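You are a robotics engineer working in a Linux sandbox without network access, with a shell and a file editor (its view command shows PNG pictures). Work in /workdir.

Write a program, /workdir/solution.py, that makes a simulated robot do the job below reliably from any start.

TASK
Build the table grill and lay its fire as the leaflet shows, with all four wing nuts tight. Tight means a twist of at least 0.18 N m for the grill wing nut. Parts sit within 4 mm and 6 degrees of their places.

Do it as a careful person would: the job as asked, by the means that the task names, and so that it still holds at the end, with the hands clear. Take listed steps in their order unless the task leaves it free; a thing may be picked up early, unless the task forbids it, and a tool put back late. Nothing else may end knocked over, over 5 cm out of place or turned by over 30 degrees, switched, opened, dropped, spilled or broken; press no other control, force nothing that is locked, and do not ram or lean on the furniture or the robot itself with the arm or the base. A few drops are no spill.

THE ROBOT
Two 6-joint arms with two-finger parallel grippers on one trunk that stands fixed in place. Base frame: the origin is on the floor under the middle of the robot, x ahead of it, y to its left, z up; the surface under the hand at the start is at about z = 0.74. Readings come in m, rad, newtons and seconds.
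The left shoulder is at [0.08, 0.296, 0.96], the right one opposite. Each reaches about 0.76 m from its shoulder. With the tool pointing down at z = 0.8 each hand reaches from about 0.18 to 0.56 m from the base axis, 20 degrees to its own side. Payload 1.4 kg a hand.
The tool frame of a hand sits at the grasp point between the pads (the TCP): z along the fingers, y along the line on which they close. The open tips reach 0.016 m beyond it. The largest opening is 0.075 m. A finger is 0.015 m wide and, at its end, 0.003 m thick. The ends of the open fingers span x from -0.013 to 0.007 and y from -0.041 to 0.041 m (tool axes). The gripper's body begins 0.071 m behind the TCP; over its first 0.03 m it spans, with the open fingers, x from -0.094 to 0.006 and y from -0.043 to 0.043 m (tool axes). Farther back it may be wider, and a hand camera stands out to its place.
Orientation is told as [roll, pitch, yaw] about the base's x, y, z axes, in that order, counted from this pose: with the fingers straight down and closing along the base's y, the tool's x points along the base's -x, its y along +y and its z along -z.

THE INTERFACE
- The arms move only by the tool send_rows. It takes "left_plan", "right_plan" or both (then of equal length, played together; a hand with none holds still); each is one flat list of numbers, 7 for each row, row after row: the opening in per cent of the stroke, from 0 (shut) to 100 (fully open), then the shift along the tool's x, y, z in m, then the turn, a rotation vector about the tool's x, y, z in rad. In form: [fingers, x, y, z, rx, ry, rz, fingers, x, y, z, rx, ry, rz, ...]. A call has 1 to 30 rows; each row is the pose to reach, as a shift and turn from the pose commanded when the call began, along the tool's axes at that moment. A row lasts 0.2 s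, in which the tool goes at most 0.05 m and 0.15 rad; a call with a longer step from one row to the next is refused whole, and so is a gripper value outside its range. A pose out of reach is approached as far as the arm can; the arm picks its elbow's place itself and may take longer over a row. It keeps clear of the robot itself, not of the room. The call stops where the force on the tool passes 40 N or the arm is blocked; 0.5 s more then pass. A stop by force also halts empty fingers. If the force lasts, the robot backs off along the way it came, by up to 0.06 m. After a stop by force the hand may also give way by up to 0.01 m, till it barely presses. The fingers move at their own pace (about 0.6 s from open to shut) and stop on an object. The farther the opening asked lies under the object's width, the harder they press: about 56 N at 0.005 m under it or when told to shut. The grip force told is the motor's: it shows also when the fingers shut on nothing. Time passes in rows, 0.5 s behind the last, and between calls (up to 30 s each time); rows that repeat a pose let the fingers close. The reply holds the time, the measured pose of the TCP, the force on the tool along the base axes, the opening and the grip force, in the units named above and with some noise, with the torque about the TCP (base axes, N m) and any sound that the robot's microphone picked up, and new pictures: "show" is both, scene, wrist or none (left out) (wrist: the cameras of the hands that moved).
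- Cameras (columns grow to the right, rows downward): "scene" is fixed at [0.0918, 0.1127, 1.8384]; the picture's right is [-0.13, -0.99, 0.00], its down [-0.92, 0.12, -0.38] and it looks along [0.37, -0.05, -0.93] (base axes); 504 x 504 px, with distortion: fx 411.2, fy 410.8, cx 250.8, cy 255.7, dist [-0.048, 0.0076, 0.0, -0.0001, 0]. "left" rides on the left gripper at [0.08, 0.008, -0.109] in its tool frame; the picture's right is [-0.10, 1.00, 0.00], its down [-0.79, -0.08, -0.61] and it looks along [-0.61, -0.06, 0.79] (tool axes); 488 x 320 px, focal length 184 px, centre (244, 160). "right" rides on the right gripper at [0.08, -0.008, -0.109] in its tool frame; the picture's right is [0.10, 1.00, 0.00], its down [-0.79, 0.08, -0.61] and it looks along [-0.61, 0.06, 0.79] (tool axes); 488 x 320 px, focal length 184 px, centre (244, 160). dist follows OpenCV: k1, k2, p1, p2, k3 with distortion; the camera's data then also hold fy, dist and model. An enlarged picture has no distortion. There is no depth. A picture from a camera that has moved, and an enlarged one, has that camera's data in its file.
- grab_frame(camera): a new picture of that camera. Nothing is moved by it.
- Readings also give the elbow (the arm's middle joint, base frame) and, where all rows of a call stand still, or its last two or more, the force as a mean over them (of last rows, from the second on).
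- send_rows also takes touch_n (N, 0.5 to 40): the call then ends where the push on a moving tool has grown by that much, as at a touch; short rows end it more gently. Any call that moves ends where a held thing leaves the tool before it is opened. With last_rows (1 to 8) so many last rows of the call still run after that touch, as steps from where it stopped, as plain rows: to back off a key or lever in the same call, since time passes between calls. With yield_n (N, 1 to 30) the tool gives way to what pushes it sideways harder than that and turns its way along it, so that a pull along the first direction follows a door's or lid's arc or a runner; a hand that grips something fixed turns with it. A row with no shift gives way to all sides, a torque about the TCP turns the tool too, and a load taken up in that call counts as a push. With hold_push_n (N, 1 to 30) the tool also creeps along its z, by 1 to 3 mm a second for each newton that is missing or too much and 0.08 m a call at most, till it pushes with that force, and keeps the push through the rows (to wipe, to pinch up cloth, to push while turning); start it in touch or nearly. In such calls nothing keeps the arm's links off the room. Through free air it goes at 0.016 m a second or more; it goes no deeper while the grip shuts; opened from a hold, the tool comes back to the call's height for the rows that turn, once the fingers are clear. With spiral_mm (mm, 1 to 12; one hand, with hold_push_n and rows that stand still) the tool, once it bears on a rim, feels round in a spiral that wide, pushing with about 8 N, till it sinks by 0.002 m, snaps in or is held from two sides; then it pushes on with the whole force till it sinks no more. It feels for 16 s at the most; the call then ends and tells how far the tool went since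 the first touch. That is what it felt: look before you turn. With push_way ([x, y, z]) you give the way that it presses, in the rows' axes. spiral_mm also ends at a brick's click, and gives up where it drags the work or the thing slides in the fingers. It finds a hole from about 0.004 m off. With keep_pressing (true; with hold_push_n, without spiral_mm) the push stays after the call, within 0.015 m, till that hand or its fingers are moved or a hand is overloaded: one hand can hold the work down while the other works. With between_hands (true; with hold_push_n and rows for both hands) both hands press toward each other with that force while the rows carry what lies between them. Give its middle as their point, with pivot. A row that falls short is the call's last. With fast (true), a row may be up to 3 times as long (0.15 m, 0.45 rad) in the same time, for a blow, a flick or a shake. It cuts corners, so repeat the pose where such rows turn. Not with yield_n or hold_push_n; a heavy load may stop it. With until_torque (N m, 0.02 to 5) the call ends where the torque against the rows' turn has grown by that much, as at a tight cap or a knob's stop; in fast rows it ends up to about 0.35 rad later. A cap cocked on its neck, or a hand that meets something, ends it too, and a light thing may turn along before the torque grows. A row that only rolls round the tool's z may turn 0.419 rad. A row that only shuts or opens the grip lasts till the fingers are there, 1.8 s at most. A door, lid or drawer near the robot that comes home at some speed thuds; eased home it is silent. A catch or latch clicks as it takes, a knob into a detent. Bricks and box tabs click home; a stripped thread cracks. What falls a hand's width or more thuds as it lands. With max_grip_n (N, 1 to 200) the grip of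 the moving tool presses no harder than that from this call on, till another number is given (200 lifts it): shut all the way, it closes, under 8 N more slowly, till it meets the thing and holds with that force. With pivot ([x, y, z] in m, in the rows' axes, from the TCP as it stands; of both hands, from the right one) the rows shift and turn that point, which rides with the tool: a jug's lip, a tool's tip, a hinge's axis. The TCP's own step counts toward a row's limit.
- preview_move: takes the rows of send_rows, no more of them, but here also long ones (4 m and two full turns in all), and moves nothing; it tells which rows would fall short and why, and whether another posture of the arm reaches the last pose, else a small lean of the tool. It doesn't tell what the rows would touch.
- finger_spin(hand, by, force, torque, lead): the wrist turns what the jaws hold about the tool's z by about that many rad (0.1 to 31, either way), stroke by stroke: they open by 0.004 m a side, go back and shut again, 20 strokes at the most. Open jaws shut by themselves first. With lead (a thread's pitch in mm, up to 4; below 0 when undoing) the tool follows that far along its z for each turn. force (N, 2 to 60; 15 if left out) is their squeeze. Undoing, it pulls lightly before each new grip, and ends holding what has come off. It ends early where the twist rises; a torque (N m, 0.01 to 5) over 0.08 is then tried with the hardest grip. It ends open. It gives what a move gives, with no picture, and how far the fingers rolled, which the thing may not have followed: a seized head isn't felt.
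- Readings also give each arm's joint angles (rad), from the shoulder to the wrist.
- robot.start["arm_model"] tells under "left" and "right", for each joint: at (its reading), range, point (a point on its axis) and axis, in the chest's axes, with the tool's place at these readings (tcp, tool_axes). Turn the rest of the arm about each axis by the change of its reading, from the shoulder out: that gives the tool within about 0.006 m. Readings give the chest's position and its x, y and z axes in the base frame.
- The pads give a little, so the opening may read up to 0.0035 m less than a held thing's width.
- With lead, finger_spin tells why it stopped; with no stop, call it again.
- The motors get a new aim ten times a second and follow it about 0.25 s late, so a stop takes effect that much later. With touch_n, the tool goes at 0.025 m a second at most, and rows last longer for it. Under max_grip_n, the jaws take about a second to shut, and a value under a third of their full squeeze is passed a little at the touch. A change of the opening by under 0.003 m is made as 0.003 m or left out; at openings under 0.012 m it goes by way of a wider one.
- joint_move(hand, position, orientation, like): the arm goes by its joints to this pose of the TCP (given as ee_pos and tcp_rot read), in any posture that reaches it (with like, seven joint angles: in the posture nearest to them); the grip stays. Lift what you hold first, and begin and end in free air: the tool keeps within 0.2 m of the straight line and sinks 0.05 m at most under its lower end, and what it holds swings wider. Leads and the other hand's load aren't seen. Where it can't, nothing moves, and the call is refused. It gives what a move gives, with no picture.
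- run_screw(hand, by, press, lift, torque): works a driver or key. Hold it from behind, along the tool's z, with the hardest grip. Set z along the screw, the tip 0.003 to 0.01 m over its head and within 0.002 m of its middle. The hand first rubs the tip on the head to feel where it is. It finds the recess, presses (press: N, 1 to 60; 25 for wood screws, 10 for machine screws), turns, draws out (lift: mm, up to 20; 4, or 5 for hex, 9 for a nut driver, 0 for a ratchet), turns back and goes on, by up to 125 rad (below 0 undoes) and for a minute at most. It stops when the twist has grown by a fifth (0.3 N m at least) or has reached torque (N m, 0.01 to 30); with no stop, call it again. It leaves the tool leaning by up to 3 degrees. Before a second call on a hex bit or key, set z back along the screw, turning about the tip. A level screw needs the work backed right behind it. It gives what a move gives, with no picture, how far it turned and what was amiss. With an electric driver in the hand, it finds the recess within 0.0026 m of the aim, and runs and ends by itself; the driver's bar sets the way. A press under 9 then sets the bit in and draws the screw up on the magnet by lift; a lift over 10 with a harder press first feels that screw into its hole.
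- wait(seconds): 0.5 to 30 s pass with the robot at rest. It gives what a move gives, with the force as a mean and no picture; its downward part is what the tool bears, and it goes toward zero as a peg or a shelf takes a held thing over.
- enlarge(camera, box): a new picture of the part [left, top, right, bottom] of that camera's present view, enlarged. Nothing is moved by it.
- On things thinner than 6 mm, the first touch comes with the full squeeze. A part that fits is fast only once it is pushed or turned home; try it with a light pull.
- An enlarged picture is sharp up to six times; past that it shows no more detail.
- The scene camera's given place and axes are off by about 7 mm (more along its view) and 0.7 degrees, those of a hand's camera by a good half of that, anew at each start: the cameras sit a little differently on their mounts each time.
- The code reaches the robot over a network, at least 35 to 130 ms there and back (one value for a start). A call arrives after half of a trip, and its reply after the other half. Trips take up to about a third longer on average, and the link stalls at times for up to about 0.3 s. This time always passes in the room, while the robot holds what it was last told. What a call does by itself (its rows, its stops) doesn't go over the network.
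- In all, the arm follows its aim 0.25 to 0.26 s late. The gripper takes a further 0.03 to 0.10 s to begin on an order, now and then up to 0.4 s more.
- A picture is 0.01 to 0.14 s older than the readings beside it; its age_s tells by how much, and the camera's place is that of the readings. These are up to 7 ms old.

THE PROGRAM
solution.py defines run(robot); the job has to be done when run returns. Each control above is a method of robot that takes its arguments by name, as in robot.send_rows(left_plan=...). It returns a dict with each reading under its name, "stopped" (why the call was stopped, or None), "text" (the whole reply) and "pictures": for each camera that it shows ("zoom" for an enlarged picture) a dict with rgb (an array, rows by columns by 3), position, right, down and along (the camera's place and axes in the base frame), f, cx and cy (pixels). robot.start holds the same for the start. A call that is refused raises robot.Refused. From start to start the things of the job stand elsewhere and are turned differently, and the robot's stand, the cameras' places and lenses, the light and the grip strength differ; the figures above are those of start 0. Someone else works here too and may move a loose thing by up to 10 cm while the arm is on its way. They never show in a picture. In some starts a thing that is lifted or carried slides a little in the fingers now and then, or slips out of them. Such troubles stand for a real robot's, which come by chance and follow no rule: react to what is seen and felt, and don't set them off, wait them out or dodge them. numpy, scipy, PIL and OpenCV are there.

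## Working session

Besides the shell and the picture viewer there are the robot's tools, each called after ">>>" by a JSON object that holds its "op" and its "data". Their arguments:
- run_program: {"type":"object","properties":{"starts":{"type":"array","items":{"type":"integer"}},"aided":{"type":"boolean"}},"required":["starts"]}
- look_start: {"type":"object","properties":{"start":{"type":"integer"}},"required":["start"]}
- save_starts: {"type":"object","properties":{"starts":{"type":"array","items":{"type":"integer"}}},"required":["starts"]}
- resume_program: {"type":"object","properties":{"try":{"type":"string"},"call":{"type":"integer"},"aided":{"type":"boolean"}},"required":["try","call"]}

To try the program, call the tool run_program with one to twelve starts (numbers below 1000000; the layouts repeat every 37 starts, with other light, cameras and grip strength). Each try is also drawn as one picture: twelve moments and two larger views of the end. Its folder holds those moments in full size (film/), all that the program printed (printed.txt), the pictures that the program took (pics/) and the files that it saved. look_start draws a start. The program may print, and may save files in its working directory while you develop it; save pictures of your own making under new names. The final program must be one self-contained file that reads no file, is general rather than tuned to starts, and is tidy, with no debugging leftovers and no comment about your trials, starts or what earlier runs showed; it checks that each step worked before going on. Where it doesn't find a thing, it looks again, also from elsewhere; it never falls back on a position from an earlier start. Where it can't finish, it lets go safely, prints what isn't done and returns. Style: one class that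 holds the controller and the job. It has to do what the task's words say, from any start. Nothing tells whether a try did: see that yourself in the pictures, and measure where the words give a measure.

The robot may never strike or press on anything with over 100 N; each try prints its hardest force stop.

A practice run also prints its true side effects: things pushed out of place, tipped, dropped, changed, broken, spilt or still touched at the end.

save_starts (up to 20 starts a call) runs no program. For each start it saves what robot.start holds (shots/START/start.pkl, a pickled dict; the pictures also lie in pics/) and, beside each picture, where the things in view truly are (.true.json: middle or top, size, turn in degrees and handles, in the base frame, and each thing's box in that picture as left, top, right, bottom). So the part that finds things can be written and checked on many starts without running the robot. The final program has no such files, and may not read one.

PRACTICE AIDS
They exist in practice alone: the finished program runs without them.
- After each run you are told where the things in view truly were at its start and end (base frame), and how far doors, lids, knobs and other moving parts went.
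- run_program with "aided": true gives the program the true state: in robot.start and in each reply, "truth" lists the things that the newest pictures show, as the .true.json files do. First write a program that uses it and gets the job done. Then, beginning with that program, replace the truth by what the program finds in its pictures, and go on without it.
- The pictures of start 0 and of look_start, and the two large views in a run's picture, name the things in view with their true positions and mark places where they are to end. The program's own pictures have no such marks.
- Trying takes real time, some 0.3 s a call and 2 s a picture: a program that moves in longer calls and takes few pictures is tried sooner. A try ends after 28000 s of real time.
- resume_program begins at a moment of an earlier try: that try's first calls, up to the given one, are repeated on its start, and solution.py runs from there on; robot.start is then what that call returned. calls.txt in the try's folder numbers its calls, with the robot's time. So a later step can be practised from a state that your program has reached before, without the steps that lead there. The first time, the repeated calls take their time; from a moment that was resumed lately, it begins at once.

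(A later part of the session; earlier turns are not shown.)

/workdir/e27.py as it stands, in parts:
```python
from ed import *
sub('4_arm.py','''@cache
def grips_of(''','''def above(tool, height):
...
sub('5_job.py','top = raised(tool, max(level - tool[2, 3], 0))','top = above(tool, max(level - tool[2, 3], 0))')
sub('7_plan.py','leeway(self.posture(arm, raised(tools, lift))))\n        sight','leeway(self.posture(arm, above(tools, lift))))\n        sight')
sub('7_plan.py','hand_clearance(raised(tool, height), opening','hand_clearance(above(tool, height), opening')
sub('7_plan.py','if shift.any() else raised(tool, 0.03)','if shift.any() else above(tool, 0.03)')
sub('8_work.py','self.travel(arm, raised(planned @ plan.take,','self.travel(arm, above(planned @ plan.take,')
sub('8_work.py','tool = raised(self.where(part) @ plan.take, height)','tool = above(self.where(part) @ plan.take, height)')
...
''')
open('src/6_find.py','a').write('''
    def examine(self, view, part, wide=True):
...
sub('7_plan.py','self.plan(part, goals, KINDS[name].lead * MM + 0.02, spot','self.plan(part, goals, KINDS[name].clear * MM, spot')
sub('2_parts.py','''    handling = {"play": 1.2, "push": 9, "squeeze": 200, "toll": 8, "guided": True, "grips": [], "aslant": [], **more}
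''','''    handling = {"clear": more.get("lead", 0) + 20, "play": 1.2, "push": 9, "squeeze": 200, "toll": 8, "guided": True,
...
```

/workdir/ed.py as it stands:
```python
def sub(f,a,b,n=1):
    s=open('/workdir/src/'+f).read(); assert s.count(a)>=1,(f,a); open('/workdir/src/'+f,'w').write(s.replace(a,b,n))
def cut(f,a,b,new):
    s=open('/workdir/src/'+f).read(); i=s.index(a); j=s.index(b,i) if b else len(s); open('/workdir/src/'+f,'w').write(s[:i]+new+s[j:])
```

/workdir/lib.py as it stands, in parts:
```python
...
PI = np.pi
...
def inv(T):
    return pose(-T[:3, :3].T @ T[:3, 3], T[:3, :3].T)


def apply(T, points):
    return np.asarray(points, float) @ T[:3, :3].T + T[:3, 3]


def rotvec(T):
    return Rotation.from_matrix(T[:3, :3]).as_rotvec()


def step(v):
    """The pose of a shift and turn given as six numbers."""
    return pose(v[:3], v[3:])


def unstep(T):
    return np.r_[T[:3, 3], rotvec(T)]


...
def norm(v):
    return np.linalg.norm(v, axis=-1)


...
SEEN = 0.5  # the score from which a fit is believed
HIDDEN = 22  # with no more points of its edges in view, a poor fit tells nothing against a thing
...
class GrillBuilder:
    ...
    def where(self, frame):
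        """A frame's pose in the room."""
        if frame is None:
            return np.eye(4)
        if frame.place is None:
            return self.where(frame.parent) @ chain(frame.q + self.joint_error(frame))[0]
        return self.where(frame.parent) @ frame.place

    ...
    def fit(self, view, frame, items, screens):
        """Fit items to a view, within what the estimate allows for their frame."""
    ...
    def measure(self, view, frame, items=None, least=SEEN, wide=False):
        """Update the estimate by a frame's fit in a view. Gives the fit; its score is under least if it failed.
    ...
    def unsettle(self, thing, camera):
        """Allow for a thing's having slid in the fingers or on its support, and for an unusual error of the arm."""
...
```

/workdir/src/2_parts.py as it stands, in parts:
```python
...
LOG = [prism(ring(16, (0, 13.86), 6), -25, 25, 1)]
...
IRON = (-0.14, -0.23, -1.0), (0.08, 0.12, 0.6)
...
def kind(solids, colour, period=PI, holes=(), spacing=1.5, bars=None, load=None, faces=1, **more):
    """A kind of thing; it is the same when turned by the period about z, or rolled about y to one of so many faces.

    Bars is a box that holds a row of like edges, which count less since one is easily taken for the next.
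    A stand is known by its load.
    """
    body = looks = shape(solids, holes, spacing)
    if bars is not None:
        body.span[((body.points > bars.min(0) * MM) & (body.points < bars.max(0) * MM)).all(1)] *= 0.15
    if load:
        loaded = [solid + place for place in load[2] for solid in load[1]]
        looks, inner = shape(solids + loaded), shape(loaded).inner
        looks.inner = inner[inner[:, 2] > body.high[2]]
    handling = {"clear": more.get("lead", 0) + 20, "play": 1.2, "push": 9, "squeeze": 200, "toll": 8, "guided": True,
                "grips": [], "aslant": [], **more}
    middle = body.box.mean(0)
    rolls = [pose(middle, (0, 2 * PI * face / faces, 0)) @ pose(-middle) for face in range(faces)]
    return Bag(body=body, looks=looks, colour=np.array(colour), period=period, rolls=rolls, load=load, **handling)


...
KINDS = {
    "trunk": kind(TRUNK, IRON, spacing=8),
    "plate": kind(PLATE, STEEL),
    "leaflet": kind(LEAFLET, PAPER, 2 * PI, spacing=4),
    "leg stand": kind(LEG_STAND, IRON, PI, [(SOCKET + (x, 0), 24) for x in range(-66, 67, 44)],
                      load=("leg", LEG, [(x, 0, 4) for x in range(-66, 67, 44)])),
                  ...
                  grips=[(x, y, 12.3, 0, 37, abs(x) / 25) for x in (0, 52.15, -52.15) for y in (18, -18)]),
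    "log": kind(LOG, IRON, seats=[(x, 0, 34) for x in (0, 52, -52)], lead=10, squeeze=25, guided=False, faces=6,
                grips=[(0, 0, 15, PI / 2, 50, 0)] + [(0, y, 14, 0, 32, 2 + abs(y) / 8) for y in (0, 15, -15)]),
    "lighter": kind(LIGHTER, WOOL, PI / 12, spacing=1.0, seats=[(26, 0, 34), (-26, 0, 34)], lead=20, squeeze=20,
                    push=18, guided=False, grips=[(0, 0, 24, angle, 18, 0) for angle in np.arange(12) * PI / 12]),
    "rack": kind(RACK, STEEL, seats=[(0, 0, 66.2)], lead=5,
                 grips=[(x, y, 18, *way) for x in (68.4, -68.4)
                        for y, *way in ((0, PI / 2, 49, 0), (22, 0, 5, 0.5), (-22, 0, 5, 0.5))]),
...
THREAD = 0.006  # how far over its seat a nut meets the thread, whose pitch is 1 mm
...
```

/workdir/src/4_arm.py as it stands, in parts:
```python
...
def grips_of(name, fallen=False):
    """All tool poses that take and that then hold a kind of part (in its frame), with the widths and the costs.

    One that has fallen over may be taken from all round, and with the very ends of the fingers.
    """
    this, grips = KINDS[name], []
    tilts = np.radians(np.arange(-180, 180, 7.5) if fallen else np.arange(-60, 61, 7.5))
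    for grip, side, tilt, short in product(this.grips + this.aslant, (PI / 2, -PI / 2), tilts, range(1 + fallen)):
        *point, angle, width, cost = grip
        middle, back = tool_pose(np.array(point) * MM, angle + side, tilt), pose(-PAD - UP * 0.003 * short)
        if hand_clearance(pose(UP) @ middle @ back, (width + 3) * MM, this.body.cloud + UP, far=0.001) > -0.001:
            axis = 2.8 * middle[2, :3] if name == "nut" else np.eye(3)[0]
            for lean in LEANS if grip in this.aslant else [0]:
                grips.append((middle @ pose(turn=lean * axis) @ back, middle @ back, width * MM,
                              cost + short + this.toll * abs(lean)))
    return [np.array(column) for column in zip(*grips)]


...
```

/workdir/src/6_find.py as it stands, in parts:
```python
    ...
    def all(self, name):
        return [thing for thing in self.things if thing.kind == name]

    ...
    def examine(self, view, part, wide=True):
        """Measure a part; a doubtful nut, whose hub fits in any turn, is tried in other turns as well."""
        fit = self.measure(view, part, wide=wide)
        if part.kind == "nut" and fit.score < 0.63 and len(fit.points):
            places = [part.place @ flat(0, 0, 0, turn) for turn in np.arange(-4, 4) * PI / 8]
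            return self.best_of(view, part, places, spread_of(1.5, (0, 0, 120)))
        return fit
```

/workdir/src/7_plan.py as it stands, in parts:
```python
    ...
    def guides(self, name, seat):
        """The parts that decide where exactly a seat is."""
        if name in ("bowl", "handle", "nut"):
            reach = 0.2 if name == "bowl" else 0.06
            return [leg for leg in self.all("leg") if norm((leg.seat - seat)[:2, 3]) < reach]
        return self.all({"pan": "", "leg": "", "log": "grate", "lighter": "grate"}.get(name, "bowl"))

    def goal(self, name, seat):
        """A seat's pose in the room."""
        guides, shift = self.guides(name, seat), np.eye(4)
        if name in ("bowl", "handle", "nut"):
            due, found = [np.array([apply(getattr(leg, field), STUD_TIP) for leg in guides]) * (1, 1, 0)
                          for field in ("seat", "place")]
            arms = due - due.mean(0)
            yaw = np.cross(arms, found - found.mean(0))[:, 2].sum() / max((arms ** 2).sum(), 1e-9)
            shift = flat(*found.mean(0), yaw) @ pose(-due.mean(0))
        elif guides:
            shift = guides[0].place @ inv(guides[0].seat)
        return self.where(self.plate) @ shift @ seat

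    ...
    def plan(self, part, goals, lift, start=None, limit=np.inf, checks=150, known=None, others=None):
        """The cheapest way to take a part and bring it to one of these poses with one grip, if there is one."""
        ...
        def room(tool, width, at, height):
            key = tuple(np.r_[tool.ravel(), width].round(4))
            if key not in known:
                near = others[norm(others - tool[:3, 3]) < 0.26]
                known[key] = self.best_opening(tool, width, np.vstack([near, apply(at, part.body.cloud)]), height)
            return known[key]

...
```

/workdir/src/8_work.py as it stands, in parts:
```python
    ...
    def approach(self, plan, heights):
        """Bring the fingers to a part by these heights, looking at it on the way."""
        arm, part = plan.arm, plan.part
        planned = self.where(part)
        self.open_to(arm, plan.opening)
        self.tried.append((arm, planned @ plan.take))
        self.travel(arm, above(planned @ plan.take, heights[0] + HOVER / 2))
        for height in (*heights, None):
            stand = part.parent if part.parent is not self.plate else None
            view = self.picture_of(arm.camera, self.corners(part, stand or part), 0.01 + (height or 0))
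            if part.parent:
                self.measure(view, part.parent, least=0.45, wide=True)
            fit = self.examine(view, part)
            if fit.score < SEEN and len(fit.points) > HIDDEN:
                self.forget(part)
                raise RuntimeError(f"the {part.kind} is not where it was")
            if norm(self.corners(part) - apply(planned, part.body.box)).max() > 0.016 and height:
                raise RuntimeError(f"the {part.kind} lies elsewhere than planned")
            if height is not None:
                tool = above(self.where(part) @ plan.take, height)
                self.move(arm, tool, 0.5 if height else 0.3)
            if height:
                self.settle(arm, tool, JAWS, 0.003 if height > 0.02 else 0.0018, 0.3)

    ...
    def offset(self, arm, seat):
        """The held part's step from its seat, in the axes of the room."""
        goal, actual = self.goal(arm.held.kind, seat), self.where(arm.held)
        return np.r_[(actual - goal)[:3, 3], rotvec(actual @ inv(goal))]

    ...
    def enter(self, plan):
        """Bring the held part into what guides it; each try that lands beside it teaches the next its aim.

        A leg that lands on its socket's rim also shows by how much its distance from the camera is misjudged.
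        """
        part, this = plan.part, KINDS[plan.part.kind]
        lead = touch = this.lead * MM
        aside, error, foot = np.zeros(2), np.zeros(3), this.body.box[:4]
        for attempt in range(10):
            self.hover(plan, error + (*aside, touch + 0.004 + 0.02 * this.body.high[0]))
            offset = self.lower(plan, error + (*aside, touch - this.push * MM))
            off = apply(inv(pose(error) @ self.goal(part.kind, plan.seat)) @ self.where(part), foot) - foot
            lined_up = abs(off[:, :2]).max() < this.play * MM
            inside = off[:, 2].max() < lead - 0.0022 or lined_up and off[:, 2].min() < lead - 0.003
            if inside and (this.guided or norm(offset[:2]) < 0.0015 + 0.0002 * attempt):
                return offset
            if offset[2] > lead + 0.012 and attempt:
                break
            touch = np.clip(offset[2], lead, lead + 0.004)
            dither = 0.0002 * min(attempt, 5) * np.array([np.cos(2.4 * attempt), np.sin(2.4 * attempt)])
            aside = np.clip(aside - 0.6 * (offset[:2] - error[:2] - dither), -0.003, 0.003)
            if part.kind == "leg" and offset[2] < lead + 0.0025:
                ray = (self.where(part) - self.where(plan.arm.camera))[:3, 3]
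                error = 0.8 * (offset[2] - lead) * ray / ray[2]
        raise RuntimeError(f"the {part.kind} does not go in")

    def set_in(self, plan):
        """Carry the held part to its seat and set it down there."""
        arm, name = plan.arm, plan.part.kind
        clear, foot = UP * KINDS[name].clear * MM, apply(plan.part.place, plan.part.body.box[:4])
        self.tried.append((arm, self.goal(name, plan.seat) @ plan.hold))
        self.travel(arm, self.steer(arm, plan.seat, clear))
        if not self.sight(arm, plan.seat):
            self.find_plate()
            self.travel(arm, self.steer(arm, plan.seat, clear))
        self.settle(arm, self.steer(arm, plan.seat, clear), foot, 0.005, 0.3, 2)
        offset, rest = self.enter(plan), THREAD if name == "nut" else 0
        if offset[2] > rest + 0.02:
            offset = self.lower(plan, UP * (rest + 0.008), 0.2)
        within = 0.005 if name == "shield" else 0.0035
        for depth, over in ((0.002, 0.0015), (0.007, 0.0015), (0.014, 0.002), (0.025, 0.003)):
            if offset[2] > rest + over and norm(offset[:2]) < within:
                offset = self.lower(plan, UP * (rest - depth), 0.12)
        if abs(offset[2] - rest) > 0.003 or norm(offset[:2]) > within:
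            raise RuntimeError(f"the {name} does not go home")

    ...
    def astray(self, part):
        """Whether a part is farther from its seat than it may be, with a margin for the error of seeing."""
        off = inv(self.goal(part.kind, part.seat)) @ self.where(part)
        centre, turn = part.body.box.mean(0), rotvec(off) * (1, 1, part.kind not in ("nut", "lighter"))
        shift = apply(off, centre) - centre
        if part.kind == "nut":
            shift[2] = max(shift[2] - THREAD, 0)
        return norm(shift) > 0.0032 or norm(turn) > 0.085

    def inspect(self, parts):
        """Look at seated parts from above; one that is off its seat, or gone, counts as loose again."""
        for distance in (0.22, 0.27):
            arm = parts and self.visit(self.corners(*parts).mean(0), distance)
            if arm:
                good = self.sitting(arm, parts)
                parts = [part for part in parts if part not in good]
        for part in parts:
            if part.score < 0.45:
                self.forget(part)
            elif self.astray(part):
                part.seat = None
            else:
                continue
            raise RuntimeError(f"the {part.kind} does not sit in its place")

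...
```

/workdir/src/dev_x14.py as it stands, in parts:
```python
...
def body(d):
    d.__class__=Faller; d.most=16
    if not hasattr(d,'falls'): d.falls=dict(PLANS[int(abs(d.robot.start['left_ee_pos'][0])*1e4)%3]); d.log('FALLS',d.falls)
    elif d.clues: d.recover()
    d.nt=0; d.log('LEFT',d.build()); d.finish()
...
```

View /tmp/a.png

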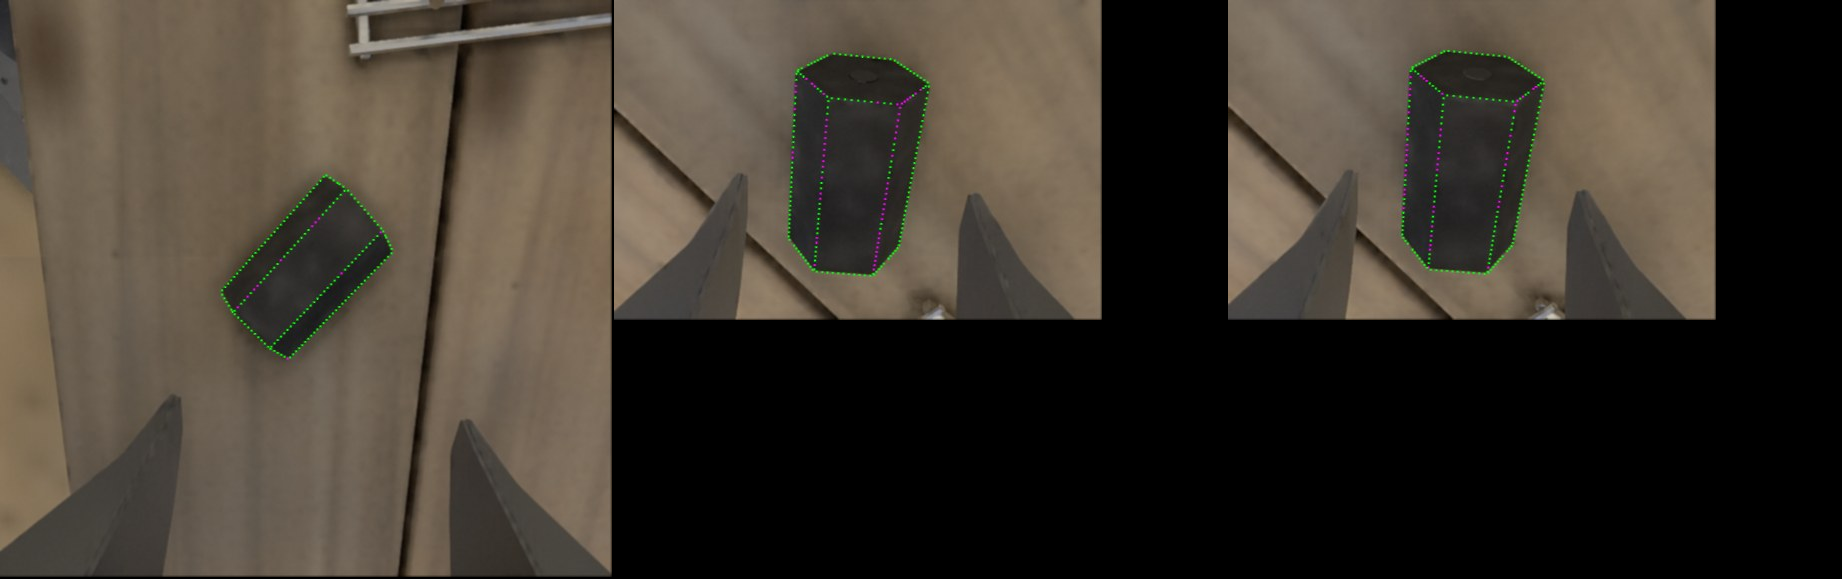

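```bash
cd /workdir && grep -E "^(1168|1170|1187|1189) .*see log" runs/060_start25/log.txt | cut -c1-50; grep -n "^SEEN\|^HIDDEN" src/*.py; cat > e28.py <<'E'
from ed import *
sub('2_parts.py','''    handling = {"clear": more.get("lead", 0) + 20, "play": 1.2, "push": 9, "squeeze": 200, "toll": 8, "guided": True,
                "grips": [], "aslant": [], **more}''','''    handling = {"clear": more.get("lead", 0) + 20, "play": 1.2, "push": 9, "squeeze": 200, "toll": 8, "guided": True,
                "grips": [], "aslant": [], "seen": SEEN, **more}''')
sub('2_parts.py','''    "log": kind(LOG, IRON, seats=[(x, 0, 34) for x in (0, 52, -52)], lead=10, squeeze=25, guided=False, faces=6,
                grips=''','''    "log": kind(LOG, IRON, faces=6, seen=0.43, seats=[(x, 0, 34) for x in (0, 52, -52)],
                lead=10, push=13, squeeze=25, guided=False,
                grips=''')
sub('2_parts.py','''seats=[(26, 0, 34), (-26, 0, 34)], lead=20, squeeze=20,
                    push=18, guided=False, grips=[(0, 0, 24, angle, 18, 0) for angle in np.arange(12) * PI / 12]),''','''seats=[(26, 0, 34), (-26, 0, 34)],
                    lead=20, push=23, squeeze=20, guided=False,
                    grips=[(0, 0, 24, angle, 18, 0) for angle in np.arange(12) * PI / 12],
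                    aslant=[(0, 0, 26, angle, 18, 3) for angle in np.arange(6) * PI / 6]),''')
sub('4_arm.py','''    for grip, side, tilt, short in product(this.grips + this.aslant, (PI / 2, -PI / 2), tilts, range(1 + fallen)):''',
'''    listed = this.grips if fallen and name == "lighter" else this.grips + this.aslant
    for grip, side, tilt, short in product(listed, (PI / 2, -PI / 2), tilts, range(1 + fallen)):''')
sub('6_find.py','fit = self.measure(view, part, wide=wide)','fit = self.measure(view, part, least=KINDS[part.kind].seen, wide=wide)')
sub('8_work.py','if fit.score < SEEN and len(fit.points) > HIDDEN:','if fit.score < KINDS[part.kind].seen and len(fit.points) > HIDDEN:')
sub('7_plan.py','''        """A seat's pose in the room."""''','''        """A seat's pose in the room; it follows its guides, though only halfway if the part lies loose on them."""''')
sub('7_plan.py','''            shift = guides[0].place @ inv(guides[0].seat)
''','''            shift = step(unstep(guides[0].place @ inv(guides[0].seat)) * (1 if KINDS[name].guided else 0.5))
''')
cut('8_work.py','''        off = inv(self.goal(part.kind, part.seat)) @ self.where(part)
''','''    def inspect(''','''        goals, weights = [self.goal(part.kind, part.seat)], np.ones(3)
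        if not KINDS[part.kind].guided:
            grate, weights = self.all("grate")[0], np.array([1, 1, 0.5])
            goals = [base @ part.seat for base in (self.where(self.plate), self.where(grate) @ inv(grate.seat))]
        for goal in goals:
            off = inv(goal) @ self.where(part)
            moves = apply(off, part.body.box) - part.body.box
            shift, turn = moves.mean(0), rotvec(off) * (1, 1, part.kind not in ("nut", "lighter"))
            if part.kind == "nut":
                shift[2] = max(shift[2] - THREAD, 0)
            if norm(shift * weights) > 0.0032 or norm(turn) > 0.085 or np.ptp(moves[:, 2]) > 0.0036:
                return True
        return False

''')
sub('8_work.py','''        within = 0.005 if name == "shield" else 0.0035
        for depth, over in ((0.002, 0.0015), (0.007, 0.0015), (0.014, 0.002), (0.025, 0.003)):
            if offset[2] > rest + over and norm(offset[:2]) < within:
''','''        within = 0.005 if name == "shield" else 0.0035 if KINDS[name].guided else 0.0026
        for depth, over in ((0.002, 0.0015), (0.007, 0.0015), (0.014, 0.002), (0.025, 0.003)):
            if offset[2] > rest + (over if KINDS[name].guided else 0.003) and norm(offset[:2]) < within:
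''')
sub('8_work.py','''            if part.kind == "leg" and offset[2] < lead + 0.0025:
''','''            if attempt % 3 == 2 and this.body.high[0] > 0.06:
                self.unsettle(part, plan.arm.camera)
            if part.kind == "leg" and offset[2] < lead + 0.0025:
''')
E
python3 e28.py; grep -n -B1 -A1 "SEEN =" src/*.py; cat ed.py
```

```text
1168 1266s    see log 37 0.63 182 [-1.2  2.8  0.3 
1170 1267s    see log 37 0.47 224 [-0.7  0.8 -0.5 
1187 1292s    see log 39 0.61 182 [-0.4  2.   0.3 
1189 1293s    see log 39 0.50 226 [-0.4  0.7 -0.5 
src/3_vision.py:4:SEEN = 0.5  # the score from which a fit is believed
src/3_vision.py:5:HIDDEN = 22  # with no more points of its edges in view, a poor fit tells nothing against a thing
src/3_vision.py-3-PITCH = 0.5  # pixels between the samples across an edge
src/3_vision.py:4:SEEN = 0.5  # the score from which a fit is believed
src/3_vision.py-5-HIDDEN = 22  # with no more points of its edges in view, a poor fit tells nothing against a thing
def sub(f,a,b,n=1):
    s=open('/workdir/src/'+f).read(); assert s.count(a)>=1,(f,a); open('/workdir/src/'+f,'w').write(s.replace(a,b,n))
def cut(f,a,b,new):
    s=open('/workdir/src/'+f).read(); i=s.index(a); j=s.index(b,i) if b else len(s); open('/workdir/src/'+f,'w').write(s[:i]+new+s[j:])
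```

```bash
cd /workdir && ls src && wc -l src/* && sed -n 1,12p src/3_vision.py && cat src/2_parts.py
```

```text
1_geometry.py
2_parts.py
3_vision.py
4_arm.py
5_job.py
6_find.py
7_plan.py
8_work.py
dev_base.py
dev_cal.py
dev_show.py
dev_x1.py
dev_x10.py
dev_x11.py
dev_x12.py
dev_x13.py
dev_x14.py
dev_x2.py
dev_x3.py
dev_x4.py
dev_x5.py
dev_x6.py
dev_x7.py
dev_x8.py
dev_x9.py
   191 src/1_geometry.py
   156 src/2_parts.py
   313 src/3_vision.py
   206 src/4_arm.py
   412 src/5_job.py
   219 src/6_find.py
   260 src/7_plan.py
   538 src/8_work.py
   137 src/dev_base.py
     5 src/dev_cal.py
     4 src/dev_show.py
    23 src/dev_x1.py
    23 src/dev_x10.py
    29 src/dev_x11.py
    21 src/dev_x12.py
    19 src/dev_x13.py
    21 src/dev_x14.py
    19 src/dev_x2.py
     3 src/dev_x3.py
    20 src/dev_x4.py
    18 src/dev_x5.py
    15 src/dev_x6.py
    27 src/dev_x7.py
     3 src/dev_x8.py
    12 src/dev_x9.py
  2694 total
# ---------------------------------------------------------------- fitting a model to a picture

PITCH = 0.5  # pixels between the samples across an edge
SEEN = 0.5  # the score from which a fit is believed
HIDDEN = 22  # with no more points of its edges in view, a poor fit tells nothing against a thing


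def view_of(tiles):
    """One view from enlarged pictures of a camera that stood still, with its lens and its told pose."""
    f = max(tile["f"] for tile in tiles)
    boxes = np.array([(np.array([(0, 0), t["rgb"].shape[1::-1]]) - (t["cx"], t["cy"])) * f / t["f"] for t in tiles])
    corner = boxes[:, 0].min(0)
# ---------------------------------------------------------------- the parts (mm, origin at the middle of the foot)

CORNERS = [(100, 55), (100, -55), (-100, 55), (-100, -55)]
PLATE = ([block(120, 75, (2, 6))] + walls(76.8, 41.8, 2.4, (6, 10.2))
         + mirrored(walls(8.6, 8.6, 2.7, (6, 24), CORNERS[0]), 0, 1))
PAN_RIMS = [[(70 + r, 0), *ring(r, (70, 35), 12)[:4], (0, 35 + r)] for r in (5, 3.5)]
PAN = [block(73.5, 38.5, (0, 2))] + mirrored(
    [prism([rim[k + i] for rim in PAN_RIMS for i in (0, 1)], 0, 16) for k in range(5)], 0, 1)
LEG = [block(8, 8, (0, 62)), np.r_[prism(ring(3), 62, 89), prism(ring(2), 89, 90)]]
STUD_TIP = (0, 0, 0.088)
POCKETS = mirrored([block((31.5, 34.5), (50, 54), (20, 45)), block((55.5, 58.5), (50, 54), (20, 45)),
                    block((31.5, 58.5), (54, 57), (20, 45))], 0)
BOWL = (walls(82, 47, 3, (0, 45)) + mirrored([block(82, (39, 47), (0, 3))], 1)
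        + mirrored([block((85, 115), 68, (42, 45))], 0) + POCKETS)
HANDLE = [block(11, 70, (0, 14))]
NUT = [prism(ring(8), 0, 10)] + mirrored([prism([(5, 1), (8, 1), (17, 8), (17, 18), (9, 18), (5, 10)], -2, 2, 1)], 0)
GRATE = (mirrored([block((76, 80), 45.5, (0, 5))], 0) + mirrored([block(76, (41.5, 45.5), (0, 5))], 1)
         + [block(76, (y - 3.4, y + 3.4), (0, 5)) for y in range(-33, 34, 11)]
         + mirrored([block((x - 1.25, x + 1.25), (12, 28.4), (5, 15)) for x in (17.2, 34.8, 69.5)], 0, 1))
LOG = [prism(ring(16, (0, 13.86), 6), -25, 25, 1)]
LIGHTER = [np.r_[prism(ring(9, sides=24), 2.4, 27.6), prism(ring(8, sides=24), 0, 30)]]
RACK = ([prism(ring(1.5, (k * 9.8, 6.3), 12), -49.5, 49.5, 1) for k in range(-8, 9)]
        + mirrored([block(80, (42.4, 45.6), (0, 4.6))], 1)
        + mirrored([prism(ring(2.5, (68.4, 34.3), 12), -19, 19, 1)], 0)
        + mirrored([prism(ring(2.5, (68.4, 22), 12), 6.3, 31.3)], 0, 1))
SHIELD = ([prism([(s * x, z) for s in (1, -1) for x, z in ((70, 20), (70, 62), (55, 78))], -1.5, 1.5, 1)]
          + mirrored([block((35, 55), 1.5, (0, 20))], 0))
LEG_STAND = [block(85, 18, (0, 20))]
SOCKET = np.array([(1, 1), (-1, 1), (-1, -1), (1, -1)]) * 8.9
SHIELD_STAND = [block(66, 20, (0, 20))]
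LEAFLET = [prism([(15 * k + x, 25.6 * k + z) for k in (strip, strip + 1) for x, z in ((0, 2), (3, 0))], -209, 209, 1)
           for strip in range(10)]
TRUNK = ([block((60, 166), 430, (z, z + 12)) for z in range(776, 872, 12)]
         + mirrored([prism(ring(72, (60, 300), 8), z, z + 30) for z in range(880, 1000, 30)], 1))

# Colours as log(R/G), log(G/B), log(G), less those of the table top: the mean, then the scatter.
STEEL = (-0.16, -0.23, 0.35), (0.06, 0.1, 0.7)
IRON = (-0.14, -0.23, -1.0), (0.08, 0.12, 0.6)
PAPER = (-0.14, -0.14, 0.5), (0.1, 0.14, 0.8)
RED = (0.7, -0.08, -0.85), (0.3, 0.18, 0.8)
BEECH = (0.09, 0.15, 0.0), (0.055, 0.085, 0.65)
WOOL = (0.03, 0.27, 0.07), (0.055, 0.11, 0.65)
BRASS = (0.13, 0.6, -0.15), (0.13, 0.28, 0.8)


def kind(solids, colour, period=PI, holes=(), spacing=1.5, bars=None, load=None, faces=1, **more):
    """A kind of thing; it is the same when turned by the period about z, or rolled about y to one of so many faces.

    Bars is a box that holds a row of like edges, which count less since one is easily taken for the next.
    A stand is known by its load.
    """
    body = looks = shape(solids, holes, spacing)
    if bars is not None:
        body.span[((body.points > bars.min(0) * MM) & (body.points < bars.max(0) * MM)).all(1)] *= 0.15
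    if load:
        loaded = [solid + place for place in load[2] for solid in load[1]]
        looks, inner = shape(solids + loaded), shape(loaded).inner
        looks.inner = inner[inner[:, 2] > body.high[2]]
    handling = {"clear": more.get("lead", 0) + 20, "play": 1.2, "push": 9, "squeeze": 200, "toll": 8, "guided": True,
                "grips": [], "aslant": [], "seen": SEEN, **more}
    middle = body.box.mean(0)
    rolls = [pose(middle, (0, 2 * PI * face / faces, 0)) @ pose(-middle) for face in range(faces)]
    return Bag(body=body, looks=looks, colour=np.array(colour), period=period, rolls=rolls, load=load, **handling)


# Seats are places on the foot plate. Clear is how far over its seat a part is in free air, lead where it meets what
# guides it, play how well it is lined up there, and push how much deeper it is then aimed.
# Guided parts cannot end off their seats.
# A grip is the point between the pads, the angle of the line they close on, the width there and a cost;
# those listed as aslant may lean across the part, or lie askew on a nut's wing, since the pads square it up;
# that takes a toll for each rad.
KINDS = {
    "trunk": kind(TRUNK, IRON, spacing=8),
    "plate": kind(PLATE, STEEL),
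    "leaflet": kind(LEAFLET, PAPER, 2 * PI, spacing=4),
    "leg stand": kind(LEG_STAND, IRON, PI, [(SOCKET + (x, 0), 24) for x in range(-66, 67, 44)],
                      load=("leg", LEG, [(x, 0, 4) for x in range(-66, 67, 44)])),
    "shield stand": kind(SHIELD_STAND, IRON, load=("shield", SHIELD, [(0, 0, 4)])),
    "pan": kind(PAN, STEEL, seats=[(0, 0, 6)], lead=4.2,
                grips=[(x, y, 12, PI / 2, 1.5, abs(x) / 60) for x in (0, 30, -30, 55, -55) for y in (39.25, -39.25)]
                + [(x, 0, 12, 0, 1.5, 1) for x in (74.25, -74.25)]),
    "leg": kind(LEG, IRON, PI / 2, seats=[(*corner, 6) for corner in CORNERS], lead=17.6, play=0.6, push=10,
                grips=[(0, 0, z, angle, 16, abs(z - 44) / 40) for angle in (0, PI / 2) for z in (44, 53)]),
    "bowl": kind(BOWL, RED, 2 * PI, [(ring(4, corner), 45) for corner in CORNERS], seats=[(0, 0, 26)],
                 clear=80, lead=28, push=20,
                 aslant=[(x, y, 28, PI / 2, 3, abs(x) / 30) for x in (0, 18, -18, 40, -40, 65, -65)
                         for y in (48.5, -48.5)]),
    "handle": kind(HANDLE, BEECH, PI, [(ring(3.8, (0, y)), 14) for y in (55, -55)], seats=[(100, 0, 71), (-100, 0, 71)],
                   lead=25, play=0.9, faces=2,
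                   grips=[(0, y, 9, 0, 22, abs(y) / 40) for y in (0, 22, -22)],
                   aslant=[(0, y, 11, 0, 22, 3 + abs(y) / 40) for y in (0, 25, -25)]),
    "nut": kind(NUT, BRASS, PI, [(ring(3.3), 10)], 1.0, seats=[(*corner, 85) for corner in CORNERS], lead=11, play=0.6,
                grips=[(0, 0, 8, PI / 2, 16, 0), (0, 0, 12, 0, 34, 0.8), (0, 0, 8.5, 0, 34, 2)],
                aslant=[(x, 0, 16, PI / 2, 4, 6) for x in (15, -15)]),
    "grate": kind(GRATE, IRON, bars=block(75, 43, (-1, 5.1)), seats=[(0, 0, 29)], lead=42, play=0.9, push=6,
                  grips=[(x, y, 12.3, 0, 37, abs(x) / 25) for x in (0, 52.15, -52.15) for y in (18, -18)]),
    "log": kind(LOG, IRON, faces=6, seen=0.43, seats=[(x, 0, 34) for x in (0, 52, -52)],
                lead=10, push=13, squeeze=25, guided=False,
                grips=[(0, 0, 15, PI / 2, 50, 0)] + [(0, y, 14, 0, 32, 2 + abs(y) / 8) for y in (0, 15, -15)]),
    "lighter": kind(LIGHTER, WOOL, PI / 12, spacing=1.0, seats=[(26, 0, 34), (-26, 0, 34)],
                    lead=20, push=23, squeeze=20, guided=False,
                    grips=[(0, 0, 24, angle, 18, 0) for angle in np.arange(12) * PI / 12],
                    aslant=[(0, 0, 26, angle, 18, 3) for angle in np.arange(6) * PI / 6]),
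    "rack": kind(RACK, STEEL, seats=[(0, 0, 66.2)], lead=5,
                 grips=[(x, y, 18, *way) for x in (68.4, -68.4)
                        for y, *way in ((0, PI / 2, 49, 0), (22, 0, 5, 0.5), (-22, 0, 5, 0.5))]),
    "shield": kind(SHIELD, IRON, seats=[(0, 52, 51)], lead=20, play=0.6, toll=25,
                   grips=[(x, 0, 62, PI / 2, 3, (x / 25) ** 2) for x in (0, 20, -20, 40, -40)],
                   aslant=[(x, 0, 75, PI / 2, 3, 2 + (x / 12) ** 2) for x in (0, 12, -12, 24, -24)]),
}
ORDER = ["pan", "leg", "bowl", "handle", "nut", "grate", "log", "lighter", "rack", "shield"]
THREAD = 0.006  # how far over its seat a nut meets the thread, whose pitch is 1 mm
TURNS = 38  # rad from there till it is tight
NUT_GRIP = (0, 0, 0.0105)
TIGHT = 0.38  # N m as read, with the wrist's friction


def turns_of(name, place):
    """A pose in all the turns about its z that come to the same for a kind of part; a nut may have any."""
    period = PI / 12 if name == "nut" else KINDS[name].period
    return [place @ flat(0, 0, 0, turn) for turn in np.arange(0, 6.2, period)]


def grounded(body, turn):
    """The pose in which a body with this turn stands on the ground, its centre over the origin."""
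    T = pose(turn=turn) @ pose(-body.centre)
    return raised(T, -apply(T, np.vstack(body.solids))[:, 2].min())


def leaning(body, rest):
    """A pose on the way from upright to a rest, from which a body safely tips back upright."""
    poses = [grounded(body, share * rotvec(rest)) for share in np.arange(0, 1, 0.02)]
    return raised(poses[int(0.65 * np.argmax(np.diff([apply(T, body.centre)[2] for T in poses]) < 0))], 0.003)


@cache
def rests_of(name):
    """The different poses in which a kind of part can lie on the table and be taken, the upright one first."""
    this, rests = KINDS[name], [] if name == "shield" else [np.eye(4)]
    if this.body.high[0] > 0.03:
        return rests
    planes = ConvexHull(np.vstack(this.body.solids) - this.body.centre).equations
    normals, depths = planes[:, :3], -planes[:, 3]
    stable = (normals * depths[:, None] @ normals.T - depths).max(1) < 0.00002
    ways = np.random.default_rng(0).normal(size=(2000, 3))
    shares = np.bincount((ways @ normals.T / depths * stable).argmax(1), minlength=len(depths)) / len(ways)
    found = {}
    for normal, depth, share in zip(normals, depths, shares):
        level = next((level for level in found if abs(level - depth) < 0.0005), depth)
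        if share:
            found.setdefault(level, [0, normal])[0] += share
    for share, normal in sorted(found.values(), key=lambda rest: -rest[0])[:3]:
        rest = grounded(this.body, Rotation.align_vectors([-UP], [normal])[0].as_matrix())
        if share > 0.12 and max((rest @ roll)[2, 2] for roll in this.rolls) < 0.99:
            rests.append(rest)
    return rests
```

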